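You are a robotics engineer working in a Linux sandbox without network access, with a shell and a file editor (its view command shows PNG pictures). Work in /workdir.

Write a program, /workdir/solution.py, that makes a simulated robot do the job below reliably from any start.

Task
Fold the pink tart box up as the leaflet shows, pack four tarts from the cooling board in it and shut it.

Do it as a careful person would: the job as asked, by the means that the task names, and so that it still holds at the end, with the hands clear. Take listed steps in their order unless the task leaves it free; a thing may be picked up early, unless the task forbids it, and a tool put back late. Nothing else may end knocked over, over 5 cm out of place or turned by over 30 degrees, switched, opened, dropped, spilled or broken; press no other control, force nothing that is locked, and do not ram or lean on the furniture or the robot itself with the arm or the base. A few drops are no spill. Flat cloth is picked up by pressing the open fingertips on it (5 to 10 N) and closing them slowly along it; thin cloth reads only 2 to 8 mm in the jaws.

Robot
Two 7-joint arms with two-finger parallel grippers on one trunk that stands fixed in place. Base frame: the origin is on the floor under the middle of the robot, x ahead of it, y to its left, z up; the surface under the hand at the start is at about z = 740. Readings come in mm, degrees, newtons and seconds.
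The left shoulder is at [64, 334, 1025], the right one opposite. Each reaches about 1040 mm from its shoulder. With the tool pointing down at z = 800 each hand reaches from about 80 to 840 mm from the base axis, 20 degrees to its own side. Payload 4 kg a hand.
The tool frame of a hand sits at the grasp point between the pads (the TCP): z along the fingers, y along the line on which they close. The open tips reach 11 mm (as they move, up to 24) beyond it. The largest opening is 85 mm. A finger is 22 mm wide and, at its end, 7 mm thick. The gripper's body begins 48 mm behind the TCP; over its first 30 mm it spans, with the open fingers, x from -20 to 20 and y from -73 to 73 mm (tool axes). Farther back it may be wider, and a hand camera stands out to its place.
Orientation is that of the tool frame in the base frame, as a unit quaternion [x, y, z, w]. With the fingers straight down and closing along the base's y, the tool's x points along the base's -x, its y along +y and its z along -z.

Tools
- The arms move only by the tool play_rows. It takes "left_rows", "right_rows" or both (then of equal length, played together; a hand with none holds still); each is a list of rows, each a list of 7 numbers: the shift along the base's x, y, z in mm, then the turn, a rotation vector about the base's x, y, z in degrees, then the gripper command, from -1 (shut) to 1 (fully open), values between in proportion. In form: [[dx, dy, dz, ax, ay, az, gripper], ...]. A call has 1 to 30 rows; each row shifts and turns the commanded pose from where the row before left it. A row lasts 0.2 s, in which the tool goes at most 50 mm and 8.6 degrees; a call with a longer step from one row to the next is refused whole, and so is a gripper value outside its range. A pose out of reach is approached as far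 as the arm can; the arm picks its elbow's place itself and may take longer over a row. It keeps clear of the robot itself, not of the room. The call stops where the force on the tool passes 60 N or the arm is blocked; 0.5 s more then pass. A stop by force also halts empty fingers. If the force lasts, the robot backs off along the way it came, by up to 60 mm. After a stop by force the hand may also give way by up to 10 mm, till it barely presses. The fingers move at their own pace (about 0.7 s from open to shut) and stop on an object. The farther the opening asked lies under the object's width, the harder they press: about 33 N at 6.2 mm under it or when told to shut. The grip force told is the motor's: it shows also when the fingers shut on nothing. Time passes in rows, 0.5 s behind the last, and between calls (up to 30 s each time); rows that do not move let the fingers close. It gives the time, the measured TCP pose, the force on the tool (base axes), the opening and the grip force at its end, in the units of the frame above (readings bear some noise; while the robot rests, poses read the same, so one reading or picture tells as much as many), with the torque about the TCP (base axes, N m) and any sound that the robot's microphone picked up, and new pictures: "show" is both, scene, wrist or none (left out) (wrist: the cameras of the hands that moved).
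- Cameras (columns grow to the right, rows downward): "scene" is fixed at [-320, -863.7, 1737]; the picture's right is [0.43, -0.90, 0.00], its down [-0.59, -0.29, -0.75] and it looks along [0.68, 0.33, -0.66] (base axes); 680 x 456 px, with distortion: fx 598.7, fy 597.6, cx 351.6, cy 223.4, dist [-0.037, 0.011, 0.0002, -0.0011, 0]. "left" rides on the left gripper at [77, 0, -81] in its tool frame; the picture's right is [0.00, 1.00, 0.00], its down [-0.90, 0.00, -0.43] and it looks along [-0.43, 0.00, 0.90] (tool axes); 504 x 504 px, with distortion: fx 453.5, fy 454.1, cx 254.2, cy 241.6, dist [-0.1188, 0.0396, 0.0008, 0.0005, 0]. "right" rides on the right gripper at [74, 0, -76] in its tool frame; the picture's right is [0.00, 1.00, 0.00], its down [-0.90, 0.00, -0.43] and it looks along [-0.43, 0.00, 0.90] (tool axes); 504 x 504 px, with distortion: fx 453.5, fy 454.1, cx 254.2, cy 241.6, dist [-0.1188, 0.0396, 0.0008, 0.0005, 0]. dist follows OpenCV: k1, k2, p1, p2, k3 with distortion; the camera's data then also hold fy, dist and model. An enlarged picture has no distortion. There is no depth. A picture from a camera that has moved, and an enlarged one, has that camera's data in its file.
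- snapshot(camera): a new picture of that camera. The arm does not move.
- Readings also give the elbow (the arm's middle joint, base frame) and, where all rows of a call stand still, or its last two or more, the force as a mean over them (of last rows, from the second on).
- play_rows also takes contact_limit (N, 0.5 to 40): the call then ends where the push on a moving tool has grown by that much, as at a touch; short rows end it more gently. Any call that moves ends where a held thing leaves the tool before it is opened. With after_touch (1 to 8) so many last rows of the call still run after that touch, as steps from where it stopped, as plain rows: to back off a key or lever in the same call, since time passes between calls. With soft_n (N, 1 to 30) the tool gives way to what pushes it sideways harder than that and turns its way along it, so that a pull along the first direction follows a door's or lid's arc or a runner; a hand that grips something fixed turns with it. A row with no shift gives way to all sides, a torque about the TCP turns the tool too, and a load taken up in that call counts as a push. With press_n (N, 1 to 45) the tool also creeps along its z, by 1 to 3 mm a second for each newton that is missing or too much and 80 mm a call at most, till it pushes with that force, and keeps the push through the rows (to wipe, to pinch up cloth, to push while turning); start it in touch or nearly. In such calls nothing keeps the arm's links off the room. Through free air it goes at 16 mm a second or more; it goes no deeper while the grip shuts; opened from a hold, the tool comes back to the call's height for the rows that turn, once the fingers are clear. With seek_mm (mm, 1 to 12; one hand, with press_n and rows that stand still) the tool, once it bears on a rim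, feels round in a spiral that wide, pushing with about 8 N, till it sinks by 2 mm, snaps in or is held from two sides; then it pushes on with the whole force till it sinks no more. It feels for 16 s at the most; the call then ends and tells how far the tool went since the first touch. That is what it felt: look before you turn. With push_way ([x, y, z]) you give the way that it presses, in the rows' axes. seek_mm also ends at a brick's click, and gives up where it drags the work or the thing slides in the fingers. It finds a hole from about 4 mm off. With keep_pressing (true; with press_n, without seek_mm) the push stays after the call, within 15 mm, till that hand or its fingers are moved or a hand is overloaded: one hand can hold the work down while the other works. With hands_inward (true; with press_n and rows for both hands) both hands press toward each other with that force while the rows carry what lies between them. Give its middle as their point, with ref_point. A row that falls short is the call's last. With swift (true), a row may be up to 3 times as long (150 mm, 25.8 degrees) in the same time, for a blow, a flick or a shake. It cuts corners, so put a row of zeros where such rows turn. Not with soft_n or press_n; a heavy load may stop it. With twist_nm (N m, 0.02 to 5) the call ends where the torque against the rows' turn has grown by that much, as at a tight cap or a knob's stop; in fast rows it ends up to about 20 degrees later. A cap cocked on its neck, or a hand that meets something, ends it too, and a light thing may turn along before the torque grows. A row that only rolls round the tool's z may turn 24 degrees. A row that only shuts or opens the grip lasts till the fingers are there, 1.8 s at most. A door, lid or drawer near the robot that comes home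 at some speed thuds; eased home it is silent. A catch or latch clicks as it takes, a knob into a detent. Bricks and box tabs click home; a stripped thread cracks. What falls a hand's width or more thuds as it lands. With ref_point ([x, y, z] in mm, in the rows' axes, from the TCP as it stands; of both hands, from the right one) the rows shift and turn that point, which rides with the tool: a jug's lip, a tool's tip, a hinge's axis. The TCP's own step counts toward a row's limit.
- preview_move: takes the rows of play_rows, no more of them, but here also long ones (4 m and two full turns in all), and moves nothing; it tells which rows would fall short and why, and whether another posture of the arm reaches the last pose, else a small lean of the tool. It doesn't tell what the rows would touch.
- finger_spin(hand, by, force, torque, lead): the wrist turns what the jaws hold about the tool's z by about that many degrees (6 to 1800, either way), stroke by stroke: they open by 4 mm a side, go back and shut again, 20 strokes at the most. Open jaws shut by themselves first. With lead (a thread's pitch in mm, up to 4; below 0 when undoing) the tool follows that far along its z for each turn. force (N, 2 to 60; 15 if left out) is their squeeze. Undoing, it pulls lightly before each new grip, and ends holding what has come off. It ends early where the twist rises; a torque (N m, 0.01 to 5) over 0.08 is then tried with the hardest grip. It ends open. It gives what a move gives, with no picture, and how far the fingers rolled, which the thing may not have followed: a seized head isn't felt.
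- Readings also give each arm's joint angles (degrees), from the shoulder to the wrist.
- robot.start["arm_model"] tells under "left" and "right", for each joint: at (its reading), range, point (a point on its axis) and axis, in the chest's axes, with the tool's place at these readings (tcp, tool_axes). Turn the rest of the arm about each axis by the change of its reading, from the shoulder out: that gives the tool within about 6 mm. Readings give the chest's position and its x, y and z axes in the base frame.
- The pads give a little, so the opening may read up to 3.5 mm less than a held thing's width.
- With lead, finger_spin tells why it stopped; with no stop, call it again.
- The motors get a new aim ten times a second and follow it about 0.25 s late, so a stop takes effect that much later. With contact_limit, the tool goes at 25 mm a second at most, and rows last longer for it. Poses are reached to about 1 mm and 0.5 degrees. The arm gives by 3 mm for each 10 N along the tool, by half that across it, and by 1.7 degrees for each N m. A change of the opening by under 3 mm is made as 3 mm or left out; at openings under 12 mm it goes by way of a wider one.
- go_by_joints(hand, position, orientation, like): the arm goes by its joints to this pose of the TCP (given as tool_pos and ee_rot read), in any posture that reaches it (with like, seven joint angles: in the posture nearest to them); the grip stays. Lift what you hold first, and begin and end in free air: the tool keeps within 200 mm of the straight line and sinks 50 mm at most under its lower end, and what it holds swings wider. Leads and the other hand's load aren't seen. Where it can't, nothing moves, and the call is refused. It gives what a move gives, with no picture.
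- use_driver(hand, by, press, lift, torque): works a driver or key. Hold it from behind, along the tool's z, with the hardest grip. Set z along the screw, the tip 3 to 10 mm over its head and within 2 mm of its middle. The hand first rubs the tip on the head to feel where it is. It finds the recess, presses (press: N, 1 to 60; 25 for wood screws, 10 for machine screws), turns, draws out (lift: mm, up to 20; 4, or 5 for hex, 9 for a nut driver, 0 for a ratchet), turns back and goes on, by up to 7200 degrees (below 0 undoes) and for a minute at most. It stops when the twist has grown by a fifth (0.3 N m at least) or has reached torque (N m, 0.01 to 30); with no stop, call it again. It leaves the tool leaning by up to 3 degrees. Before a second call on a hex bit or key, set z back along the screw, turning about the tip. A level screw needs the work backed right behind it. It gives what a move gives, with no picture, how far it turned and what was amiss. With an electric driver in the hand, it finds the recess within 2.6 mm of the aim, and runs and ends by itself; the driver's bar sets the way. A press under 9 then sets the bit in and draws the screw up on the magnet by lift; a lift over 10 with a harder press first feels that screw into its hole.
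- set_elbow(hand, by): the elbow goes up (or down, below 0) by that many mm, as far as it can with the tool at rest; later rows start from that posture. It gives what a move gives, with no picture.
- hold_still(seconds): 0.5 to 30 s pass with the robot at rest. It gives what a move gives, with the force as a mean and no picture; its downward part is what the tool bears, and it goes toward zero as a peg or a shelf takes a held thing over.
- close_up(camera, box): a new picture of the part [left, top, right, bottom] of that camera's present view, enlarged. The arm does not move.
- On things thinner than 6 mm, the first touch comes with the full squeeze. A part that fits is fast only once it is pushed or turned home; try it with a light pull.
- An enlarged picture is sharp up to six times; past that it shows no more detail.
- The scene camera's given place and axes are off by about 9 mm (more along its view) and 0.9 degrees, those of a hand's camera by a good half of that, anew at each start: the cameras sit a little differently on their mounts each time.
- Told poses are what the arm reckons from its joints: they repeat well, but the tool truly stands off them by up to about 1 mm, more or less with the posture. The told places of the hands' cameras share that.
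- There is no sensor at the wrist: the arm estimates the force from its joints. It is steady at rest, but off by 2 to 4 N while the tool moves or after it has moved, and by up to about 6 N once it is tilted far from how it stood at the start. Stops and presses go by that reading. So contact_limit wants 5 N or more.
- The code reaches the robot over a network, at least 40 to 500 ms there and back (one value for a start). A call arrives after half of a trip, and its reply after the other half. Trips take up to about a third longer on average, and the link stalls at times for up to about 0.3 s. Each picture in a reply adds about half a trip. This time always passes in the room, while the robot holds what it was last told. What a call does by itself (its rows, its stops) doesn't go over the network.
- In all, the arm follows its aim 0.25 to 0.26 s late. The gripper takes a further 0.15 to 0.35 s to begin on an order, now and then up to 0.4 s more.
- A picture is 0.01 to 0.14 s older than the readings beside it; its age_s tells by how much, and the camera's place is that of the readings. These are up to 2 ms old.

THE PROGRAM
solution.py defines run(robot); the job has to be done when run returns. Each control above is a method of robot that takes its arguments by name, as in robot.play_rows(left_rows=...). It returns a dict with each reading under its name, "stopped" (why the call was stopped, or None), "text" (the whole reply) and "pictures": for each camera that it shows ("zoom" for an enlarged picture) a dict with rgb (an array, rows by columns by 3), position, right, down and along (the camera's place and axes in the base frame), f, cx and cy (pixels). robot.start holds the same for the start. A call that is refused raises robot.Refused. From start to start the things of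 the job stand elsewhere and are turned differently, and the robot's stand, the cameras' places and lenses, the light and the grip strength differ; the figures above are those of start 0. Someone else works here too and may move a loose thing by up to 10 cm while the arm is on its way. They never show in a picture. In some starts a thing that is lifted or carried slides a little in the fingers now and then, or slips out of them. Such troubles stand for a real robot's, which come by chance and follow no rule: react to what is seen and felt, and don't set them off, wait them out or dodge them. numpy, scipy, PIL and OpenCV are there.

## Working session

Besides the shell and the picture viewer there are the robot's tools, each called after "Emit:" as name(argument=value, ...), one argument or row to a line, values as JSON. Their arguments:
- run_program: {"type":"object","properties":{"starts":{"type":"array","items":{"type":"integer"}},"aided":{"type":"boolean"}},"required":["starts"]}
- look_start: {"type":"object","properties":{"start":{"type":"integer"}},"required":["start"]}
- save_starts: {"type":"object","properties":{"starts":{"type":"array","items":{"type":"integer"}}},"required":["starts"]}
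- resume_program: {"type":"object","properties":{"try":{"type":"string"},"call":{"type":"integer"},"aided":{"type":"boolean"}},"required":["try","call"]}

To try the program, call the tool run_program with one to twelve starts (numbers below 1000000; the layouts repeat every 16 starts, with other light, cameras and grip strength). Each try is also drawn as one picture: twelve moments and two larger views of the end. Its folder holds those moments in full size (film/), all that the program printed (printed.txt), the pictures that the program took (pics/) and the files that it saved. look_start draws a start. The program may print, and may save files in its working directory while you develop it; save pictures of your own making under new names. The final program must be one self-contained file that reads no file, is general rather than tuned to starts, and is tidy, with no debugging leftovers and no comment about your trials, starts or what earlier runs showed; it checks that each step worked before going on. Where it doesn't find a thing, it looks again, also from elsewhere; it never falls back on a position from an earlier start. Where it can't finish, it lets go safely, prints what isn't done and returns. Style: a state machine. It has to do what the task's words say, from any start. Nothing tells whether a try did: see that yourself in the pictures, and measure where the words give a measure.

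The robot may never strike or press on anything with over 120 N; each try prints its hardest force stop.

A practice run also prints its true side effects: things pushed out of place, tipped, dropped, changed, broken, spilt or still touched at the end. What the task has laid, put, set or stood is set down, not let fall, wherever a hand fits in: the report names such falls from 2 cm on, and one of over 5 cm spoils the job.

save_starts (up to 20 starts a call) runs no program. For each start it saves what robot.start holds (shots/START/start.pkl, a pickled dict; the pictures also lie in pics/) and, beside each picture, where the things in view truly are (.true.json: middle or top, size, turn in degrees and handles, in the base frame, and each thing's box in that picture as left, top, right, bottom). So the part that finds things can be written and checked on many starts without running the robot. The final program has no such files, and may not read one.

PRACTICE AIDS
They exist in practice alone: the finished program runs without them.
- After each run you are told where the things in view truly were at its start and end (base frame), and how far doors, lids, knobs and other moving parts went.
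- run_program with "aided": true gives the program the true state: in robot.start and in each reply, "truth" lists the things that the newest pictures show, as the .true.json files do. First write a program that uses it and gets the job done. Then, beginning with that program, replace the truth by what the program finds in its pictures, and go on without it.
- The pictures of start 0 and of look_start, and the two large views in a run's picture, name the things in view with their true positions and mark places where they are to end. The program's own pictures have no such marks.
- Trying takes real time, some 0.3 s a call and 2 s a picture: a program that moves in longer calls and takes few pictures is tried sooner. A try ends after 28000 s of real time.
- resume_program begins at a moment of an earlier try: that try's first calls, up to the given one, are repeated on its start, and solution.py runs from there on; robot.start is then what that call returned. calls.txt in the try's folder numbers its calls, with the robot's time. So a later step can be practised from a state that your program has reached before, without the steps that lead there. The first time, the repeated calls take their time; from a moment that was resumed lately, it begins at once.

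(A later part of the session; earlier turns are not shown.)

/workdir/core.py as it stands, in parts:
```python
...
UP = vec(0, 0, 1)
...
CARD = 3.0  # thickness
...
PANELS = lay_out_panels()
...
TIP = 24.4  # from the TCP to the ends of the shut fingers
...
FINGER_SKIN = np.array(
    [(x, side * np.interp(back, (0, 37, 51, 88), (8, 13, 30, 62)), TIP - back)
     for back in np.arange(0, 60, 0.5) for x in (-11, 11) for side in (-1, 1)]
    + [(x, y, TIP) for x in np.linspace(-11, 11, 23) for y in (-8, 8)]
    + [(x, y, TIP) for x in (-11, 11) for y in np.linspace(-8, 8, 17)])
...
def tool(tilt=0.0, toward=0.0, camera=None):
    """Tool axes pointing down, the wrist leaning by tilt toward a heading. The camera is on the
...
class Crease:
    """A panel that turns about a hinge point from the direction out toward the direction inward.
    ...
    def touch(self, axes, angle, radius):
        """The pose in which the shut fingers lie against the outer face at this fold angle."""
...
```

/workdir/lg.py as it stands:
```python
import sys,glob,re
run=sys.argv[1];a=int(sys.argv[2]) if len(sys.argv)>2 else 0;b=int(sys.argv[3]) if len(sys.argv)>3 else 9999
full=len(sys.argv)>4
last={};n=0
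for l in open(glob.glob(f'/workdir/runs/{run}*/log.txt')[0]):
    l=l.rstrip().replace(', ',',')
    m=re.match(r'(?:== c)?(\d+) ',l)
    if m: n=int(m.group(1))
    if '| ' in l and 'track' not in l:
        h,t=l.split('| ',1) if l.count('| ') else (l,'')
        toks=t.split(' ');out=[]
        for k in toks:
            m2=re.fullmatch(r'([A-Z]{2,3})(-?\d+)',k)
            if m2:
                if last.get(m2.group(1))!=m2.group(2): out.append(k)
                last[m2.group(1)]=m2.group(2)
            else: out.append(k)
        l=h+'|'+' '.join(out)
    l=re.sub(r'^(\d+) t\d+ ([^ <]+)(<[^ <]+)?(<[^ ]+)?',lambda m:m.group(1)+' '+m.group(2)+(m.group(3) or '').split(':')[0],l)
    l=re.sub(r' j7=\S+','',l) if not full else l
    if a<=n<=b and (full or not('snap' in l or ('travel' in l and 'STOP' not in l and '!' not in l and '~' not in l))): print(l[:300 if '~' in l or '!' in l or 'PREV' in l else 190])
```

```bash
cd /workdir && cp good_097.py solution.py; python lg.py 100_start234 352 380 | head -40
```

```text
   track True 0.2s err[-2.4,-1.7,1.6] -0.4 WT84/81 LID-7/0 FL65/60 | est
356 lift_from_below:1296<fold L2 tip[122.7,162.2,-39.7] F[0.8,-0.6,2.0] w0.0g13.1 |box[-2.4,-1.7] -0.4
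357 touches:732<lift_from_below L1 tip[95.7,171.6,-52.4] F[0.5,-1.8,2.3] w0.0g12.8 |box[-2.4,-1.7] -0.4
358 overfold:1255<once L2 tip[101.9,171.3,-41.2] F[-0.3,-1.2,1.4] w0.0g13.5 |box[-2.4,-1.7] -0.4
359 overfold:1255<once L2 tip[106.5,171.4,-21.8] F[1.5,-1.0,2.0] w0.0g13.3 |box[-2.4,-1.7] -0.4
360 overfold:1255<once L2 tip[111.1,171.5,-8.1] F[2.0,-2.6,-1.5] w0.0g13.6 |box[-2.4,-1.7] -0.4 RW7
361 overfold:1255<once L2 tip[109.3,171.8,3.3] F[2.3,-3.0,-4.0] w0.0g12.8 |box[-2.4,-1.7] -0.4 RW23
362 overfold:1255<once L2 tip[102.0,171.9,13.2] F[0.7,-1.4,1.4] w0.0g12.8 |box[-2.4,-1.7] -0.4 RW7
363 overfold:1255<once L2 tip[95.8,171.3,18.0] F[0.9,-1.4,1.1] w0.0g13.2 |box[-2.4,-1.7] -0.4
364 overfold:1255<once L2 tip[88.3,171.8,20.3] F[1.3,-1.8,1.8] w0.0g13.4 |box[-2.4,-1.7] -0.4
365 overfold:1255<once L2 tip[80.2,171.5,20.9] F[1.0,-1.0,0.1] w0.0g12.8 |box[-2.4,-1.7] -0.4
366 overfold:1255<once L2 tip[71.2,171.6,22.3] F[0.7,-0.5,1.0] w0.0g12.9 |box[-2.4,-1.7] -0.4
367 overfold:1255<once L2 tip[57.8,171.6,28.8] F[1.9,-1.2,0.4] w0.0g13.2 |box[-2.4,-1.7] -0.4
368 overfold:1255<once L2 tip[49.1,171.5,26.8] F[0.7,-0.8,1.7] w0.0g13.0 |box[-2.4,-1.7] -0.4
369 overfold:1255<once L2 tip[44.1,171.5,20.2] F[1.8,-0.9,0.5] w0.0g12.9 |box[-2.4,-1.7] -0.4
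370 overfold:1255<once L1 tip[42.7,171.4,19.6] F[0.6,-1.8,1.0] w0.0g13.4 |box[-2.4,-1.7] -0.4
371 overfold:1258<once L3 tip[44.0,171.3,20.5] F[1.1,-0.5,0.6] w0.0g13.2 |box[-2.4,-1.7] -0.4
372 overfold:1258<once L3 tip[44.0,171.2,20.3] F[1.2,-0.7,0.9] w0.0g12.4 |box[-2.4,-1.7] -0.4
373 overfold:1258<once L3 tip[43.9,171.3,20.4] F[1.1,-0.6,0.8] w0.0g13.2 |box[-2.4,-1.7] -0.4
374 overfold:1258<once L3 tip[43.9,171.3,20.4] F[1.1,-0.6,0.8] w0.0g12.8 |box[-2.4,-1.7] -0.4
375 wait:656<overfold R0 tip[-12.0,213.8,4.2] F[2.4,-0.9,32.8] w0.0g11.1 |box[-2.4,-1.7] -0.4
376 overfold:1261<once L2 tip[60.1,171.2,28.7] F[0.4,-0.1,0.8] w0.0g13.3 |box[-2.4,-1.7] -0.4
377 overfold:1261<once L2 tip[83.8,171.4,22.1] F[0.2,-1.7,1.7] w0.0g13.2 |box[-3.1,-1.1] -0.4
378 overfold:1261<once L2 tip[108.7,171.3,72.1] F[-0.2,0.1,1.8] w0.0g13.2 |box[-3.1,-1.1] -0.4
```

```bash
cd /workdir && cat > t_wing.py <<'EOF'
from dv import *
def reach(name,y):
    h=PANELS[name].hinge[0]
    if 'wing' in name: return np.interp(y,[130.5,132.5,139.5,151,170,257.7,271.2],[72,80,89,98,107.3,107.3,72])-h
    return np.full(np.shape(y),PANELS[name].length)
for name,y,hd,less in (('right side',-10,0,7),('right wing',172,-40,7),('right wing',172,-40,11)):
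    p=PANELS[name];c=Crease((p.hinge[0],y,CARD/2),p.out,UP,p.length);axes=tool(50,hd);print(name,y,hd,less)
    for a in range(-6,75,8):
        pose=c.touch(axes,a,p.length-less);skin=pose.position+FINGER_SKIN@axes.T-c.hinge
        r=np.hypot(skin[:,0],skin[:,2]);m=reach(name,skin[:,1]+y)-r;k=m.argmax()
        ang=np.degrees(np.arctan2(skin[:,2],skin[:,0]))
        print('  ',a,'tip',np.round(pose.position+axes[:,2]*TIP,1),'overlap %.1f at y %.0f'%(m[k],skin[k,1]+y),'pushed to %.0f'%(ang[m>0].max(initial=-99)))
EOF
python t_wing.py
```

```text
right side -10 0 7
   -6 tip [119.  -10.  -19.4] overlap 6.0 at y -18 pushed to -8
   2 tip [120.3 -10.  -12.4] overlap 6.4 at y -18 pushed to 0
   10 tip [120.5 -10.   -6. ] overlap 6.6 at y -18 pushed to 8
   18 tip [119.6 -10.    0.3] overlap 6.7 at y -18 pushed to 16
   26 tip [117.8 -10.    6.2] overlap 6.9 at y -18 pushed to 24
   34 tip [115.1 -10.   11.7] overlap 6.9 at y -2 pushed to 32
   42 tip [111.7 -10.   16.4] overlap 7.0 at y -18 pushed to 40
   50 tip [108.1 -10.   20.1] overlap 7.3 at y -18 pushed to 48
   58 tip [104.1 -10.   23.3] overlap 8.3 at y -2 pushed to 56
   66 tip [ 99.7 -10.   25.9] overlap 10.0 at y -18 pushed to 64
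   74 tip [ 95.  -10.   27.8] overlap 12.4 at y -2 pushed to 72
right wing 172 -40 7
   -6 tip [100.  172.  -50.2] overlap -10.5 at y 164 pushed to -99
   2 tip [106.7 172.  -21.3] overlap 7.2 at y 170 pushed to -11
   10 tip [109.3 172.  -12.6] overlap 8.0 at y 170 pushed to 2
   18 tip [110.1 172.   -5.6] overlap 7.7 at y 170 pushed to 13
   26 tip [109.5 172.    0.4] overlap 7.4 at y 170 pushed to 22
   34 tip [107.8 172.    5.4] overlap 7.2 at y 170 pushed to 30
   42 tip [105.3 172.    9.8] overlap 7.1 at y 170 pushed to 39
   50 tip [102.  172.   13.5] overlap 7.3 at y 170 pushed to 47
   58 tip [ 98.8 172.   16.2] overlap 7.6 at y 168 pushed to 55
   66 tip [ 95.4 172.   18.3] overlap 8.5 at y 166 pushed to 63
   74 tip [ 91.8 172.   19.9] overlap 9.9 at y 165 pushed to 71
right wing 172 -40 11
   -6 tip [ 96.  172.  -49.8] overlap -8.1 at y 162 pushed to -99
   2 tip [102.9 172.  -26.5] overlap 7.1 at y 170 pushed to -16
   10 tip [106.  172.  -17.1] overlap 9.7 at y 170 pushed to -1
   18 tip [107.2 172.   -9.4] overlap 10.6 at y 170 pushed to 11
   26 tip [106.8 172.   -3.2] overlap 10.8 at y 170 pushed to 20
   34 tip [105.2 172.    2.1] overlap 10.9 at y 170 pushed to 30
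   42 tip [102.8 172.    6.6] overlap 11.0 at y 170 pushed to 38
   50 tip [ 99.6 172.   10.4] overlap 11.2 at y 170 pushed to 47
   58 tip [ 96.7 172.   12.8] overlap 11.5 at y 169 pushed to 54
   66 tip [ 93.8 172.   14.6] overlap 12.2 at y 167 pushed to 62
   74 tip [ 90.7 172.   16. ] overlap 13.4 at y 165 pushed to 70
```

```bash
cd /workdir && cmp good_097.py solution.py && wc -l solution.py src/*.py && grep -n "length" src/*.py | head -60
```

```text
  1968 solution.py
   139 src/a_base.py
   381 src/b_sight.py
   312 src/c_arm.py
   140 src/d_push.py
   996 src/e_job.py
  3936 total
src/a_base.py:85:Panel = namedtuple('Panel', 'parent hinge out length outline')
src/a_base.py:93:    """Each panel's parent, hinge point, direction away from the hinge, length and outline."""
src/b_sight.py:318:        beyond it, as a frame. Its support is the length, in cells, that speaks for it."""
src/c_arm.py:23:def tip_length(opening):
src/c_arm.py:54:    return Pose((upper + lower) / 2 - axes @ vec(-11, 0, tip_length(opening)), axes, opening)
src/c_arm.py:59:    No part of it lies beyond length, above top or past right."""
src/c_arm.py:61:    def __init__(self, hinge, out, inward, length, top=np.inf, right=np.inf):
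src/c_arm.py:63:        self.length, self.limits = length, vec(right, np.inf, top)
src/c_arm.py:78:        skin = skin[(skin @ along <= self.length) & (skin + self.hinge <= self.limits).all(1)]
src/c_arm.py:87:        return angles[radii <= self.length].max(initial=0)
src/c_arm.py:305:        half, tip = opening / 2, tip_length(opening) + 2
src/d_push.py:6:Push = namedtuple('Push', 'start direction length axes result')
src/e_job.py:52:    hinge = vec(-35, 81.5, CARD / 2) + out * PANELS['back wall'].length
src/e_job.py:61:    return vec(81.5, 44.7) + along * PANELS['lid'].length - inward * CARD / 2, along, inward
src/e_job.py:279:        box, radius = self.box, crease.length - 7
src/e_job.py:317:        crease = Crease((x, y, CARD / 2), panel.out, UP, panel.length)
src/e_job.py:320:        under = crease.touch(axes, start, panel.length - 8)._replace(opening=0)
src/e_job.py:323:                                 crease.touch(axes, peak, panel.length - 7)])
src/e_job.py:336:        foot, out, length = panel.hinge * np.abs(panel.out), panel.out, panel.length
src/e_job.py:340:            points = [foot + along * place + out * (length + 10) + UP * z for z in (0, 110)]
src/e_job.py:351:            return at_edge(place, length * c - squeeze, length * s - 1 - degrees / 15 - sink)
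src/e_job.py:355:            arm.travel(box, at_edge(first, length + 8, 175))
src/e_job.py:356:            floor = self.touch_table(box, at_edge(first, length + 8, 0))
src/e_job.py:359:            arm.move(box, [at_edge(first, length + 8, -2), on_arc(first, 0, 1, 1),
src/e_job.py:365:            arm.move(box, [at_edge(first, length + 8, 0.7 * length)])
src/e_job.py:371:            arm.travel(box, at_edge(second, length + 8, 175))
src/e_job.py:372:        arm.move(box, [at_edge(second, length + 8, 0.7 * length), at_edge(second, length + 8, 6)])
src/e_job.py:374:        crease = Crease(foot + along * second + UP * CARD / 2, out, UP, length)
src/e_job.py:389:            crease = Crease((x, panel.hinge[1], z), panel.out, (-sign, 0, 0), panel.length, top=44)
src/e_job.py:391:            return crease.touch(leaning, degrees, panel.length - 12)._replace(opening=0)
src/e_job.py:409:        crease = Crease(panel.hinge + (0, -55, 0), panel.out, UP, panel.length)
src/e_job.py:423:        radii, ends, length = ((82, 36), (63, 52), 94) if front else ((28, 22), (68, 62), 44)
src/e_job.py:431:            crease = Crease((x, y, CARD / 2), panel.out, UP, length, right=77)
src/e_job.py:518:        prop = Pose(vec(0, 84.5, 28) - axes @ vec(11, 0, tip_length(WIDE)), axes, WIDE)
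src/e_job.py:540:        grip = vec(-3 * share, 0, tip_length(50) - 10.5 + 2.5 * share)
src/e_job.py:678:            end = shifted(start, *(push.direction * push.length + UP * z))
```

```bash
cd /workdir && cat solution.py | head -700
```

```text
"""Fold the pink tart box, pack four tarts in it and shut it.

The flat blank is pushed until its right side overhangs the table's edge. One hand then holds it
down while the other folds each panel past its place, since card springs back. A hinged model of
the blank, fitted to the hand cameras' pictures, gives its place and every fold angle, and each
state of the job checks its result with that model.

Box frame: origin on the table under the middle of the base, y toward the lid, x toward the robot,
z up. Lengths are in mm, angles in degrees and forces in N.
"""
import itertools
import re
from collections import Counter, namedtuple
from contextlib import contextmanager

import cv2
import numpy as np
from scipy.spatial.transform import Rotation


class Failure(Exception):
    """A step did not work; the state machine decides whether to try it again."""


class Astray(Failure):
    """The box has to be pushed back to its place before the step is tried again."""


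# --------------------------------------------------------------------------------- geometry

def vec(*values):
    return np.array(values, float)


UP = vec(0, 0, 1)


def unit(v):
    return np.asarray(v, float) / np.linalg.norm(v)


def cos_sin(degrees):
    return np.cos(np.radians(degrees)), np.sin(np.radians(degrees))


def heading(degrees):
    return vec(*cos_sin(degrees), 0)


def bearing(v):
    return np.degrees(np.arctan2(v[1], v[0]))


def wrap(degrees):
    return (degrees + 180) % 360 - 180


def turn(rotation_vector):
    return Rotation.from_rotvec(np.array(rotation_vector, float), degrees=True).as_matrix()


def turn_vector(matrix):
    return Rotation.from_matrix(matrix).as_rotvec(degrees=True)


class Frame:
    """A level frame, given by its origin and the heading of its x axis in the base frame."""

    def __init__(self, origin=(0, 0, 0), yaw=0):
        self.origin, self.yaw, self.axes = vec(*origin), yaw, turn(UP * yaw)

    def to_base(self, points):
        return np.asarray(points, float) @ self.axes.T + self.origin

    def from_base(self, points):
        return (np.asarray(points, float) - self.origin) @ self.axes


BASE = Frame()


# --------------------------------------------------------------------------------- the blank

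CARD = 3.0  # thickness
Panel = namedtuple('Panel', 'parent hinge out length outline')


def both_halves(half):
    return half + [(-x, y) for x, y in reversed(half)]


def lay_out_panels():
    """Each panel's parent, hinge point, direction away from the hinge, length and outline."""
    def panel(parent, x, y, out, outline):
        hinge, out, outline = vec(x, y, CARD / 2), vec(*out, 0), np.array(outline, float)
        return Panel(parent, hinge, out, ((outline - hinge[:2]) @ out[:2]).max(), outline)

    def strip(parent, y, half):
        return panel(parent, 0, y, (0, np.sign(y)), both_halves(half))

    panels = {
        'base': panel(None, 0, 0, (0, 1), both_halves([(76.4, -81.5), (76.4, 81.5)])),
        'front wall': strip('base', -81.5, [(76.6, -81.5), (77.8, -88), (77.8, -124.6)]),
        'wall top': strip('front wall', -124.6, [(73.8, -124.6), (73.8, -130.8)]),
        'inner wall': strip('wall top', -130.8, [
            (73.8, -130.8), (71.3, -172.5), (59, -172.5), (57.5, -175.6), (26.5, -175.6),
            (25, -172.5)]),
        'back wall': strip('base', 81.5, [(76.4, 81.5), (76.4, 124.7)]),
        'lid': strip('back wall', 124.7, [(72, 124.7), (72, 277.7)]),
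        'flap': strip('lid', 277.7, [(67.5, 277.7), (55.8, 312.6)]),
    }
    for side, sign in (('left', -1), ('right', 1)):
        def sided(parent, x, y, out, outline):
            return panel(parent, sign * x, y, (sign * out[0], out[1]),
                         [(sign * u, v) for u, v in outline])
        wall = side + ' side'
        panels[wall] = sided('base', 76.4, 0, (1, 0), [
            (76.4, -78.2), (120, -78.2), (120, 78.2), (76.4, 78.2)])
        panels[side + ' back ear'] = sided(wall, 99, 78.2, (0, 1), [
            (79.5, 78.2), (118, 78.2), (118, 108.5), (108, 128.9), (79.5, 128.9)])
        panels[side + ' front ear'] = sided(wall, 99, -78.2, (0, -1), [
            (79.5, -78.2), (118, -78.2), (118, -115), (108, -134.5), (79.5, -134.5)])
        panels[side + ' wing'] = sided('lid', 72, 205, (1, 0), [
            (72, 130.5), (80, 132.5), (89, 139.5), (98, 151), (107.3, 170), (107.3, 257.7),
            (72, 271.2)])
    return panels


PANELS = lay_out_panels()
HINGES = [name for name in PANELS if name != 'base']


def carried_by(hinges):
    """The panels that move when these hinges turn."""
    moved = []
    for name, panel in PANELS.items():
        if name in hinges or panel.parent in moved:
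            moved.append(name)
    return moved


class Card:
    """The blank as hinged slabs: pink on both faces and not pink on the cut edges."""

    CELL, CORNER, SHAPE = 0.25, vec(-130, -185), (2040, 1040)

    def __init__(self):
        self.labels = np.zeros(self.SHAPE, np.uint8)
        rows = []
        for index, panel in enumerate(PANELS.values()):
            cells = np.round((panel.outline - self.CORNER) / self.CELL - 0.5).astype(np.int32)
            cv2.fillPoly(self.labels, [cells], index + 1)
            for a, b in zip(panel.outline, np.roll(panel.outline, -1, 0)):
                count = int(np.linalg.norm(b - a) / 4.5)
                rows += [(index, *(a + (b - a) * (k + 0.5) / count), z, *unit(b - a), 0)
                         for k in range(count) for z in (0, CARD)]
        rows = np.array(rows)
        self.owner, self.points, self.tangents = rows[:, 0].astype(int), rows[:, 1:4], rows[:, 4:]

    @staticmethod
    def placements(state):
        """Turn and shift that take each panel from the flat blank to its place."""
        placed = {}
        for name, panel in PANELS.items():
            if panel.parent is None:
                placed[name] = turn(UP * state['yaw']), vec(state['x'], state['y'], state['z'])
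            else:
                axes, shift = placed[panel.parent]
                fold = turn(vec(panel.out[1], -panel.out[0], 0) * state[name])
                placed[name] = axes @ fold, shift + axes @ (panel.hinge - fold @ panel.hinge)
        return tuple(np.array(part) for part in zip(*placed.values()))

    def edge_points(self, placements, chosen):
        axes, shifts = (part[self.owner[chosen]] for part in placements)
        return (np.einsum('nij,nj->ni', axes, self.points[chosen]) + shifts,
                np.einsum('nij,nj->ni', axes, self.tangents[chosen]))

    def label_at(self, points):
        cells = np.clip((points[:, :2] - self.CORNER) / self.CELL, 0, vec(*self.SHAPE[::-1]) - 1)
        return self.labels[cells[:, 1].astype(int), cells[:, 0].astype(int)]

    def cast(self, placements, eye, targets):
        """Whether each ray from the eye meets pink first, and how far off it meets card."""
        rays = targets - eye
        rays /= np.linalg.norm(rays, axis=1, keepdims=True)
        pink, depth = np.zeros(len(rays), bool), np.full(len(rays), np.inf)
        for label, (axes, shift) in enumerate(zip(*placements), 1):
            start, way = (eye - shift) @ axes, rays @ axes
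            near = CARD if start[2] > CARD / 2 else 0.0
            entered = None
            for z in np.linspace(near, CARD - near, 4):
                along = (z - start[2]) / np.where(np.abs(way[:, 2]) < 1e-6, 1e-6, way[:, 2])
                found = self.label_at(start + way * along[:, None])
                entered = found > 0 if entered is None else entered
                hit = (found == label) & (along > 0) & (along < depth)
                pink[hit], depth[hit] = entered[hit], along[hit]
        return pink, depth

    def contours(self, placements, view, chosen):
        """Those of the chosen edge points that part pink from the rest in a view: their indices,
        their pixels and the picture directions that point out of the pink."""
        points, tangents = self.edge_points(placements, chosen)
        sight = points - view.eye
        across = np.cross(tangents, sight)
        across *= 0.8 / (np.linalg.norm(across, axis=1, keepdims=True) + 1e-9)
        pink, depth = (part.reshape(2, -1) for part in self.cast(
            placements, view.eye, np.vstack([points - across, points + across])))
        pixels = view.project(points)
        keep = ((pink[0] != pink[1]) & (view.sample(view.clear, pixels) > 0.99)
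                & (depth.min(0) > np.linalg.norm(sight, axis=1) - 8))
        ahead = view.project(points + tangents) - pixels
        normals = ahead[:, ::-1] * (1, -1) / (np.linalg.norm(ahead, axis=1, keepdims=True) + 1e-9)
        side = ((view.project(points + across) - pixels) * normals).sum(1)
        normals *= (np.sign(side) * np.where(pink[0], 1, -1))[:, None]
        return chosen[keep], pixels[keep], normals[keep]


# --------------------------------------------------------------------------------- seeing

OFF_PICTURE = -9999.0


class View:
    """One picture, its camera and how pink each pixel is."""

    def __init__(self, camera, picture, hidden=()):
        self.camera, self.picture = camera, picture
        self.told_axes = np.array([picture[key] for key in ('right', 'down', 'along')], float).T
        self.eye, self.axes = vec(*picture['position']), self.told_axes
        self.rgb = cv2.GaussianBlur(np.asarray(picture['rgb'], np.float32), (0, 0), 0.7)
        red, green, blue = cv2.split(self.rgb)
        total = red + green + blue + 30
        tint = (red + blue - 2 * green) / total
        counts, steps = np.histogram(tint[total > 150], 24, (-0.06, 0.045))
        neutral = float(steps[np.convolve(counts, (1, 2, 1), 'same').argmax()] + 0.002)
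        self.pinkness = (tint - neutral) * total
        self.pink = np.clip((tint - neutral - 0.02) / 0.05, 0, 1)
        self.clear = np.zeros(total.shape, np.float32)
        self.clear[4:-4, 4:-4] = 1
        for corners in hidden:
            pixels = self.project(corners, 25)
            if (pixels != OFF_PICTURE).all():
                cv2.fillConvexPoly(self.clear, cv2.convexHull(np.round(pixels).astype(np.int32)), 0)
        self.evidence = (2 * self.pink - 1) * self.clear

    def mount(self, state):
        """Take in the camera's offsets from its told place."""
        offsets = [state.get((self.camera, k), 0) for k in range(6)]
        self.eye = self.picture['position'] + self.told_axes @ offsets[:3]
        self.axes = self.told_axes @ turn(offsets[3:])

    def project(self, points, widest=1.0):
        local = (points - self.eye) @ self.axes
        flat = local[..., :2] / np.maximum(local[..., 2:], 1e-3)
        x, y = flat[..., 0], flat[..., 1]
        k1, k2, p1, p2, k3 = self.picture.get('dist', np.zeros(5))
        r2 = np.minimum(x * x + y * y, 1.0)
        scale = 1 + r2 * (k1 + r2 * (k2 + r2 * k3))
        u = x * scale + 2 * p1 * x * y + p2 * (r2 + 2 * x * x)
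        v = y * scale + 2 * p2 * x * y + p1 * (r2 + 2 * y * y)
        pixels = np.stack([self.picture['f'] * u + self.picture['cx'],
                           self.picture.get('fy', self.picture['f']) * v + self.picture['cy']], -1)
        return np.where((x * x + y * y < widest)[..., None], pixels, OFF_PICTURE)

    @staticmethod
    def sample(image, pixels):
        """The image's values at these pixels, zero outside it."""
        if pixels.size == 0:
            return np.zeros(pixels.shape[:-1] + image.shape[2:])
        grid = pixels.astype(np.float32)
        values = cv2.remap(image, grid if grid.ndim == 3 else grid[None], None, cv2.INTER_LINEAR)
        return values if grid.ndim == 3 else values[0]


def level_grid(frame, xs, ys, z=0.0):
    """Base frame points of a level grid; its rows run along the frame's x."""
    x, y = np.meshgrid(xs, ys)
    return frame.to_base(np.stack([x, y, np.full(x.shape, float(z))], -1))


class Sight:
    """What is known of the box's place, its fold angles and the cameras' mounts. Each entry of
    unsure gives ranges of angles for hinges that have to be searched for together."""

    def __init__(self, table_height):
        self.card = Card()
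        self.state = {'x': 0.0, 'y': 0.0, 'z': table_height, 'yaw': 0.0,
                      **{name: 0.0 for name in HINGES}}
        self.unsure = ()

    @property
    def box(self):
        return Frame([self.state[key] for key in 'xyz'], self.state['yaw'])

    def measure(self, view, reach, panels=tuple(PANELS)):
        """Pair the model's contours with the steps in pinkness up to reach pixels away."""
        view.mount(self.state)
        wanted = np.array([name in panels for name in PANELS])[self.card.owner]
        chosen, pixels, normals = self.card.contours(
            Card.placements(self.state), view, np.flatnonzero(wanted))
        offsets = np.arange(-reach - 1.5, reach + 1.6, 0.5)
        line = pixels[:, None] + normals[:, None] * offsets[:, None]
        amount, share = view.sample(view.pinkness, line), view.sample(view.pink, line)
        drop, offsets = amount[:, :-4] - amount[:, 4:], offsets[2:-2]
        merit = ((share[:, :-4] - share[:, 4:] + drop / 60)
                 * np.exp(-0.5 * (offsets / (0.8 * reach)) ** 2))
        best = offsets[merit.argmax(1)][:, None]
        weights = np.maximum(drop, 0) ** 2 * (np.abs(offsets - best) <= 1.5) + 1e-9
        shift = (weights * offsets).sum(1) / weights.sum(1)
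        found = merit.max(1, initial=0) > 0.3
        return chosen[found], (pixels + normals * shift[:, None])[found], normals[found], len(found)

    def misfit(self, state, views, pairs):
        placements, parts = Card.placements(state), []
        for view, (chosen, pixels, normals, _) in zip(views, pairs):
            view.mount(state)
            points = self.card.edge_points(placements, chosen)[0]
            parts.append(((view.project(points) - pixels) * normals).sum(1))
        return np.concatenate(parts)

    def fit(self, views, spreads, reaches=(10, 6, 3, 2)):
        """Adjust the named parts of the state, each held to its present value by its spread.
        Returns for each view the share of the model's contour that is found in place."""
        names = list(spreads)
        prior = np.array([self.state.setdefault(name, 0.0) for name in names])
        stiffness = np.array([spreads[name] for name in names], float) ** -2
        for reach in reaches:
            pairs = [self.measure(view, reach) for view in views]
            errors = self.misfit(self.state, views, pairs)
            slopes = np.stack([
                self.misfit({**self.state, name: self.state[name] + 0.01}, views, pairs) - errors
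                for name in names], 1) / 0.01
            now, step = np.array([self.state[name] for name in names]), np.zeros(len(names))
            for _ in range(6):
                weighted = slopes.T * 0.2 / (1 + ((errors + slopes @ step) * 4 / reach) ** 2)
                step = np.linalg.solve(weighted @ slopes + np.diag(stiffness),
                                       stiffness * (prior - now) - weighted @ errors)
< truncated lines 338-403 >
...for name in HINGES if abs(self.state[name]) > 2}
            self.fit([view], {**place, **folded}, (8, 5, 3, 2))
            share = self.fit([view], place, (2,))[0]
            results.append((share - 0.03 * len(results), dict(self.state)))
            if share > 0.75:
                break
        share, state = max(results, key=lambda result: result[0])
        self.state.update(state if share > 0.4 else before)
        return share > 0.4


def colours(view, pixels):
    """Log brightness and two hues at these pixels."""
    red, green, blue = np.moveaxis(view.sample(view.rgb, pixels), -1, 0)
    total = red + green + blue + 30
    return np.dstack([np.log(total), (red - green) / total, (green - blue) / total])


class Table:
    """The table's near edge and the free room on it, from several views of the flat blank.

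    Only what lies in the table's plane stays in place from view to view. The frame has its origin
    on the edge and its x axis pointing off the table.
    """

    CELL = 2.0
    SPAN = np.arange(-500, 500.1, CELL)

    def __init__(self, sight, views):
        middle = sight.box.to_base((0, 55, 0))
        self.ground = Frame(middle, bearing(-middle))
        grid = level_grid(self.ground, self.SPAN, self.SPAN)
        card = sight.card.label_at(sight.box.from_base(grid).reshape(-1, 3)).reshape(grid.shape[:2])
        away = cv2.distanceTransform((card == 0).astype(np.uint8), cv2.DIST_L2, 5) * self.CELL
        pictures, valid = [], []
        for view in views:
            view.mount(sight.state)
            pixels = view.project(grid)
            pictures.append(colours(view, pixels))
            valid.append(cv2.erode(view.sample(view.clear, pixels), np.ones((5, 5))) > 0.99)
        pictures, valid = np.array(pictures), np.array(valid) & (away > 7)
        beside = valid & (away < 30)
        pictures -= np.median(pictures[beside], 0)
        hue = np.linalg.norm(pictures[..., 1:], axis=-1)
        plain = np.exp(-(hue / 0.035) ** 2 - (pictures[..., 0] / 0.45) ** 2)
        plain = np.where(valid, plain, 0).sum(0) / np.maximum(valid.sum(0), 1)
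        self.frame = self.find_edge(pictures, valid, plain)
        coloured = np.where(valid, hue > 0.06, True).all(0) & valid.any(0)
        coloured &= self.frame.from_base(grid)[..., 0] < -5
        coloured = cv2.morphologyEx(coloured.astype(np.uint8), cv2.MORPH_OPEN, np.ones((4, 4)))
        self.room = np.minimum(cv2.distanceTransform(1 - coloured, cv2.DIST_L2, 5) * self.CELL, 500)

    def find_edge(self, pictures, valid, plain):
        """The line that has the most steps from the table's colour along it and no bare table
        beyond it, as a frame. Its support is the length, in cells, that speaks for it."""
        pictures = [cv2.GaussianBlur(picture * (1, 4, 4), (0, 0), 1.0) for picture in pictures]
        down, right = np.gradient(np.array(pictures), axis=(1, 2))
        steps = np.sqrt((down ** 2 + right ** 2).sum(-1))
        bare = (plain > 0.6) & (np.where(valid, steps, 0).max(0) < 0.03)
        bare = cv2.erode(bare.astype(np.uint8), np.ones((5, 5)))[::2, ::2]
        bare = self.SPAN[::2][np.argwhere(bare)[:, ::-1]]
        steps = np.where(valid, steps, np.inf).min(0)
        rows, columns = np.nonzero(valid.any(0) & (steps > 0.015))
        twice = ((right + 1j * down) ** 2).sum(-1)[:, rows, columns]
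        facing = np.angle((twice / (np.abs(twice) + 1e-4) * valid[:, rows, columns]).sum(0)) / 2
        inner = np.round([rows - 5 * np.sin(facing), columns - 5 * np.cos(facing)]).astype(int)
        strength = np.tanh(steps[rows, columns] / 0.06) * plain[tuple(inner.clip(0, len(plain) - 1))]
        points = np.stack([self.SPAN[columns], self.SPAN[rows]], 1)
        lines = []
        for angle in np.arange(-65, 65, 0.5):
            offsets = points @ cos_sin(angle)
            weights = strength * np.cos(facing - np.radians(angle)) ** 16 * (offsets > 15)
            votes = np.bincount(np.abs(offsets / 2).astype(int), weights, 360)
            votes = np.convolve(votes, (1, 2, 1), 'same')
            before = np.searchsorted(np.sort(bare @ cos_sin(angle)), 2 * np.arange(360))
            votes *= np.exp((before - len(bare)) / (0.03 * len(bare) + 1)) / 4
            near = weights * steps[rows, columns] * (np.abs(offsets - 2 * votes.argmax() - 1) < 5)
            lines.append((votes.max(), angle, near + 1e-12))
        self.support, angle, weights = max(lines, key=lambda line: line[0])
        centre = np.average(points, 0, weights)
        normal = np.linalg.eigh(np.cov(points.T, aweights=weights))[1][:, 0]
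        normal *= np.sign(normal @ cos_sin(angle))
        return Frame(self.ground.to_base((*centre, 0)), self.ground.yaw + bearing(normal))

    def room_at(self, points):
        """Distance from points of the table's frame to the nearest thing on the table."""
        local = self.ground.from_base(self.frame.to_base(points))[..., :2]
        cells = np.clip(np.round((local - self.SPAN[0]) / self.CELL), 0, len(self.SPAN) - 1)
        return self.room[cells[..., 1].astype(int), cells[..., 0].astype(int)]


def find_tarts(view, centre, radius, cell=1.5):
    """Tarts, as (merit, middle of the top), whose tops lie at the height of centre and round it.
    A tart is a golden rim round red jam round a golden star."""
    span = np.arange(-radius - 30, radius + 30, cell)
    grid = level_grid(Frame(centre), span, span)
    pixels = view.project(grid)
    hues, clear = colours(view, pixels), view.sample(view.clear, pixels)
    red = np.clip((hues[..., 1] - hues[..., 2] - 0.14) / 0.1, 0, 1)
    gold = np.clip((hues[..., 2] - 0.07) / 0.06, 0, 1) * np.clip(hues[..., 1] / 0.05, 0, 1)
    offsets = np.arange(-int(32 / cell), int(32 / cell) + 1) * cell
    distance = np.hypot(*np.meshgrid(offsets, offsets))

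    def ring(image, inner, outer):
        kernel = np.clip(np.minimum(distance - inner, outer - distance) / cell + 0.5, 0, 1)
        kernel /= kernel.sum()
        return (cv2.filter2D(image * clear, -1, kernel)
                / np.maximum(cv2.filter2D(clear, -1, kernel), 0.7)).clip(0)

    merit = (ring(red, 14, 21) * ring(gold, 22.5, 25.5) * ring(gold, -1, 6)) ** (1 / 3)
    tarts = []
    while merit.max() > 0.45:
        top = grid[np.unravel_index(merit.argmax(), merit.shape)]
        apart = np.linalg.norm(grid - top, axis=-1)
        weights = np.maximum(merit - 0.9 * merit.max(), 0) * (apart < 10)
        tarts.append((merit.max(), (grid * weights[..., None]).sum((0, 1)) / weights.sum()))
        merit[apart < 40] = 0
    return tarts


# --------------------------------------------------------------------------------- the hands

TIP = 24.4  # from the TCP to the ends of the shut fingers
WIDE = 85.0  # the largest opening
UPPER_ARM, FOREARM, WRIST = 421.0, 314.0, 309.0  # shoulder to elbow to wrist to TCP
NEAREST, FARTHEST = 290.0, 690.0  # the wrist's distance from its shoulder
COLUMN, LINK = 165.0, 150.0  # the wrist's least distance from the other arm's column and links

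# What a pose leaves out stays as it is, so an empty pose is a row that stands still.
Pose = namedtuple('Pose', 'position axes opening', defaults=(None, None, None))
PAUSE = Pose()

TIP_CORNERS = np.array([(x, y, TIP) for x in (-11, 11) for y in (-8, 8)])
FINGER_SKIN = np.array(
    [(x, side * np.interp(back, (0, 37, 51, 88), (8, 13, 30, 62)), TIP - back)
     for back in np.arange(0, 60, 0.5) for x in (-11, 11) for side in (-1, 1)]
    + [(x, y, TIP) for x in np.linspace(-11, 11, 23) for y in (-8, 8)]
    + [(x, y, TIP) for x in (-11, 11) for y in np.linspace(-8, 8, 17)])


def tip_length(opening):
    """How far the fingertips reach beyond the TCP at this opening."""
    return np.sqrt(57.5 ** 2 - (opening / 2 - 5.7) ** 2) - 32.8


def tool(tilt=0.0, toward=0.0, camera=None):
    """Tool axes pointing down, the wrist leaning by tilt toward a heading. The camera is on the
    upper side unless its heading is given."""
    c, s = cos_sin(tilt)
    z = -(heading(toward) * s + UP * c)
    x = heading(toward + 180 if camera is None else camera)
    x = unit(x - z * (x @ z))
    return np.stack([x, np.cross(z, x), z], 1)


def lowest_point(axes):
    """From the TCP to the middle of the lowest part of the shut fingertips."""
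    corners = TIP_CORNERS @ axes.T
    weights = np.exp(5 * (corners[:, 2].min() - corners[:, 2]))
    return weights @ corners / weights.sum()


def jaws(upper, lower, x, lean):
    """The pose that sets the two fingertips' corners at these (y, z) places of the plane at x,
    with the wrist leaning toward +x."""
    upper, lower = vec(x, *upper), vec(x, *lower)
    opening = np.linalg.norm(upper - lower)
    ahead = np.cross(upper - lower, (1, 0, 0)) / opening
    c, s = cos_sin(lean)
    z, camera = ahead * c - vec(s, 0, 0), -ahead * s - vec(c, 0, 0)
    axes = np.stack([camera, np.cross(z, camera), z], 1)
    return Pose((upper + lower) / 2 - axes @ vec(-11, 0, tip_length(opening)), axes, opening)


class Crease:
    """A panel that turns about a hinge point from the direction out toward the direction inward.
    No part of it lies beyond length, above top or past right."""

    def __init__(self, hinge, out, inward, length, top=np.inf, right=np.inf):
        self.hinge, self.out, self.inward = vec(*hinge), vec(*out), vec(*inward)
        self.length, self.limits = length, vec(right, np.inf, top)

    def directions(self, angle):
        c, s = cos_sin(angle)
        return c * self.out + s * self.inward, c * self.inward - s * self.out

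    def touch(self, axes, angle, radius):
        """The pose in which the shut fingers lie against the outer face at this fold angle."""
        along, normal = self.directions(angle)
        axis = np.cross(along, normal)
        corners = TIP_CORNERS @ axes.T
        weights = np.exp(corners @ normal / 2)
        position = (along * (radius - weights @ corners @ along / weights.sum())
                    - axis * (axes[:, 2] @ axis) * TIP)
        skin = position + FINGER_SKIN @ axes.T
        skin = skin[(skin @ along <= self.length) & (skin + self.hinge <= self.limits).all(1)]
        return Pose(self.hinge + position - normal * ((skin @ normal).max() + CARD / 2), axes)

    def angle_at(self, pose):
        """The fold angle to which the shut fingers push the panel in this pose."""
        skin = pose.position + FINGER_SKIN @ pose.axes.T - self.hinge
        u, v = skin @ self.out, skin @ self.inward
        radii = np.maximum(np.hypot(u, v), CARD)
        angles = np.degrees(np.arctan2(v, u) + np.arcsin(CARD / 2 / radii))
        return angles[radii <= self.length].max(initial=0)


def shifted(pose, *shift):
    return pose._replace(position=pose.position + shift)


def backed(pose, distance):
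    return pose._replace(position=pose.position - pose.axes[:, 2] * distance)


def in_base(frame, pose):
    return pose._replace(position=frame.to_base(pose.position), axes=frame.axes @ pose.axes)


class Arm:
    """One arm. Its poses are given in a level frame of the caller's choice. check_load is called
    when the robot reports that a held thing has left the fingers."""

    def __init__(self, robot, readings, side, check_load):
        self.robot, self.readings, self.side, self.check_load = robot, readings, side, check_load
        model, chest = readings['arm_model'][side], np.array(readings['chest axes'], float)
        self.shoulder = readings['chest position'] + vec(*model['point'][1]) @ chest
        self.roll_sense = np.sign(vec(*model['axis'][6]) @ model['tool_axes'][2])
        self.opening = min(self.read('width'), WIDE)
        self.other, self.holding, self.clicks = None, None, 0
        self.settle()

    def read(self, name):
        return self.readings[f'{self.side}_{name}']

    def pose(self, frame=BASE):
        """The measured pose."""
        axes = Rotation.from_quat(self.read('ee_rot')).as_matrix()
        return Pose(frame.from_base(self.read('tool_pos')), frame.axes.T @ axes, self.read('width'))

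    def force(self, frame):
        return vec(*self.read('force')) @ frame.axes

    def settle(self):
        """Count further rows from the measured pose; right only in free air or after a stop."""
        self.position, self.axes, _ = self.pose()

    def note(self, reply):
        self.readings.update(reply)
        self.clicks += ''.join(re.findall('heard:.*', reply['text'])).count('click')
        return reply

    def wait(self, seconds):
        self.note(self.robot.hold_still(seconds=seconds))

    def links(self):
        """Points along the upper arm and the forearm."""
        elbow, wrist = vec(*self.read('elbow')), backed(self.pose(), WRIST).position
        return np.vstack([np.linspace(self.shoulder, elbow, 12), np.linspace(elbow, wrist, 9)])

    def strain(self, frame, poses, farthest=FARTHEST):
        """By how much the wrist would be too near to the shoulder, too far from it, or too near to
        the other arm: to its column, and to its links while it holds the card."""
        wrists = frame.to_base([backed(pose, WRIST).position for pose in poses])
        spans = np.linalg.norm(wrists - self.shoulder, axis=1)
        lacks = [0, NEAREST - spans.min(), spans.max() - farthest,
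                 COLUMN - np.linalg.norm((wrists - self.other.shoulder)[:, :2], axis=1).min()]
        if self.other.holding:
            lacks.append(LINK - np.linalg.norm(wrists[:, None] - self.other.links(), axis=2).min())
        return max(lacks)

    def homeward(self, frame, point):
        """The heading from a point toward the shoulder."""
        return bearing(frame.from_base(self.shoulder) - point)

    def stance(self, frame, points, tilts, headings, camera=None):
        """Tool axes with which the fingertips reach all these points. The tilts and the headings
        of the lean are each given as (wanted, least, most)."""
        def cost(lean):
            axes = tool(*lean, camera)
            poses = [backed(Pose(vec(*point), axes), TIP) for point in points]
            return (abs(lean[0] - tilts[0]) + 0.4 * abs(lean[1] - headings[0])
                    + 3 * self.strain(frame, poses))

        leans = itertools.product(np.arange(tilts[1], tilts[2] + 1, 2),
                                  np.arange(headings[1], headings[2] + 1, 5))
        return tool(*min([(tilts[0], headings[0]), *leans], key=cost), camera)

    def rows_to(self, goals):
        """The rows that lead from the commanded pose through these base frame poses."""
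        starts = [Pose(self.position, self.axes), *goals]
        rows = [[*(goal.position - start.position), *turn_vector(goal.axes @ start.axes.T),
                 np.clip(goal.opening / 42.6 - 1, -1, 1)] for start, goal in zip(starts, goals)]
        return {self.side + '_rows': np.array(rows).tolist()}

    def move(self, frame, way, step=45.0, swing=8.0, **options):
        """Go through these poses in straight rows. Returns whether a touch ended the move."""
        self.holding = None
```

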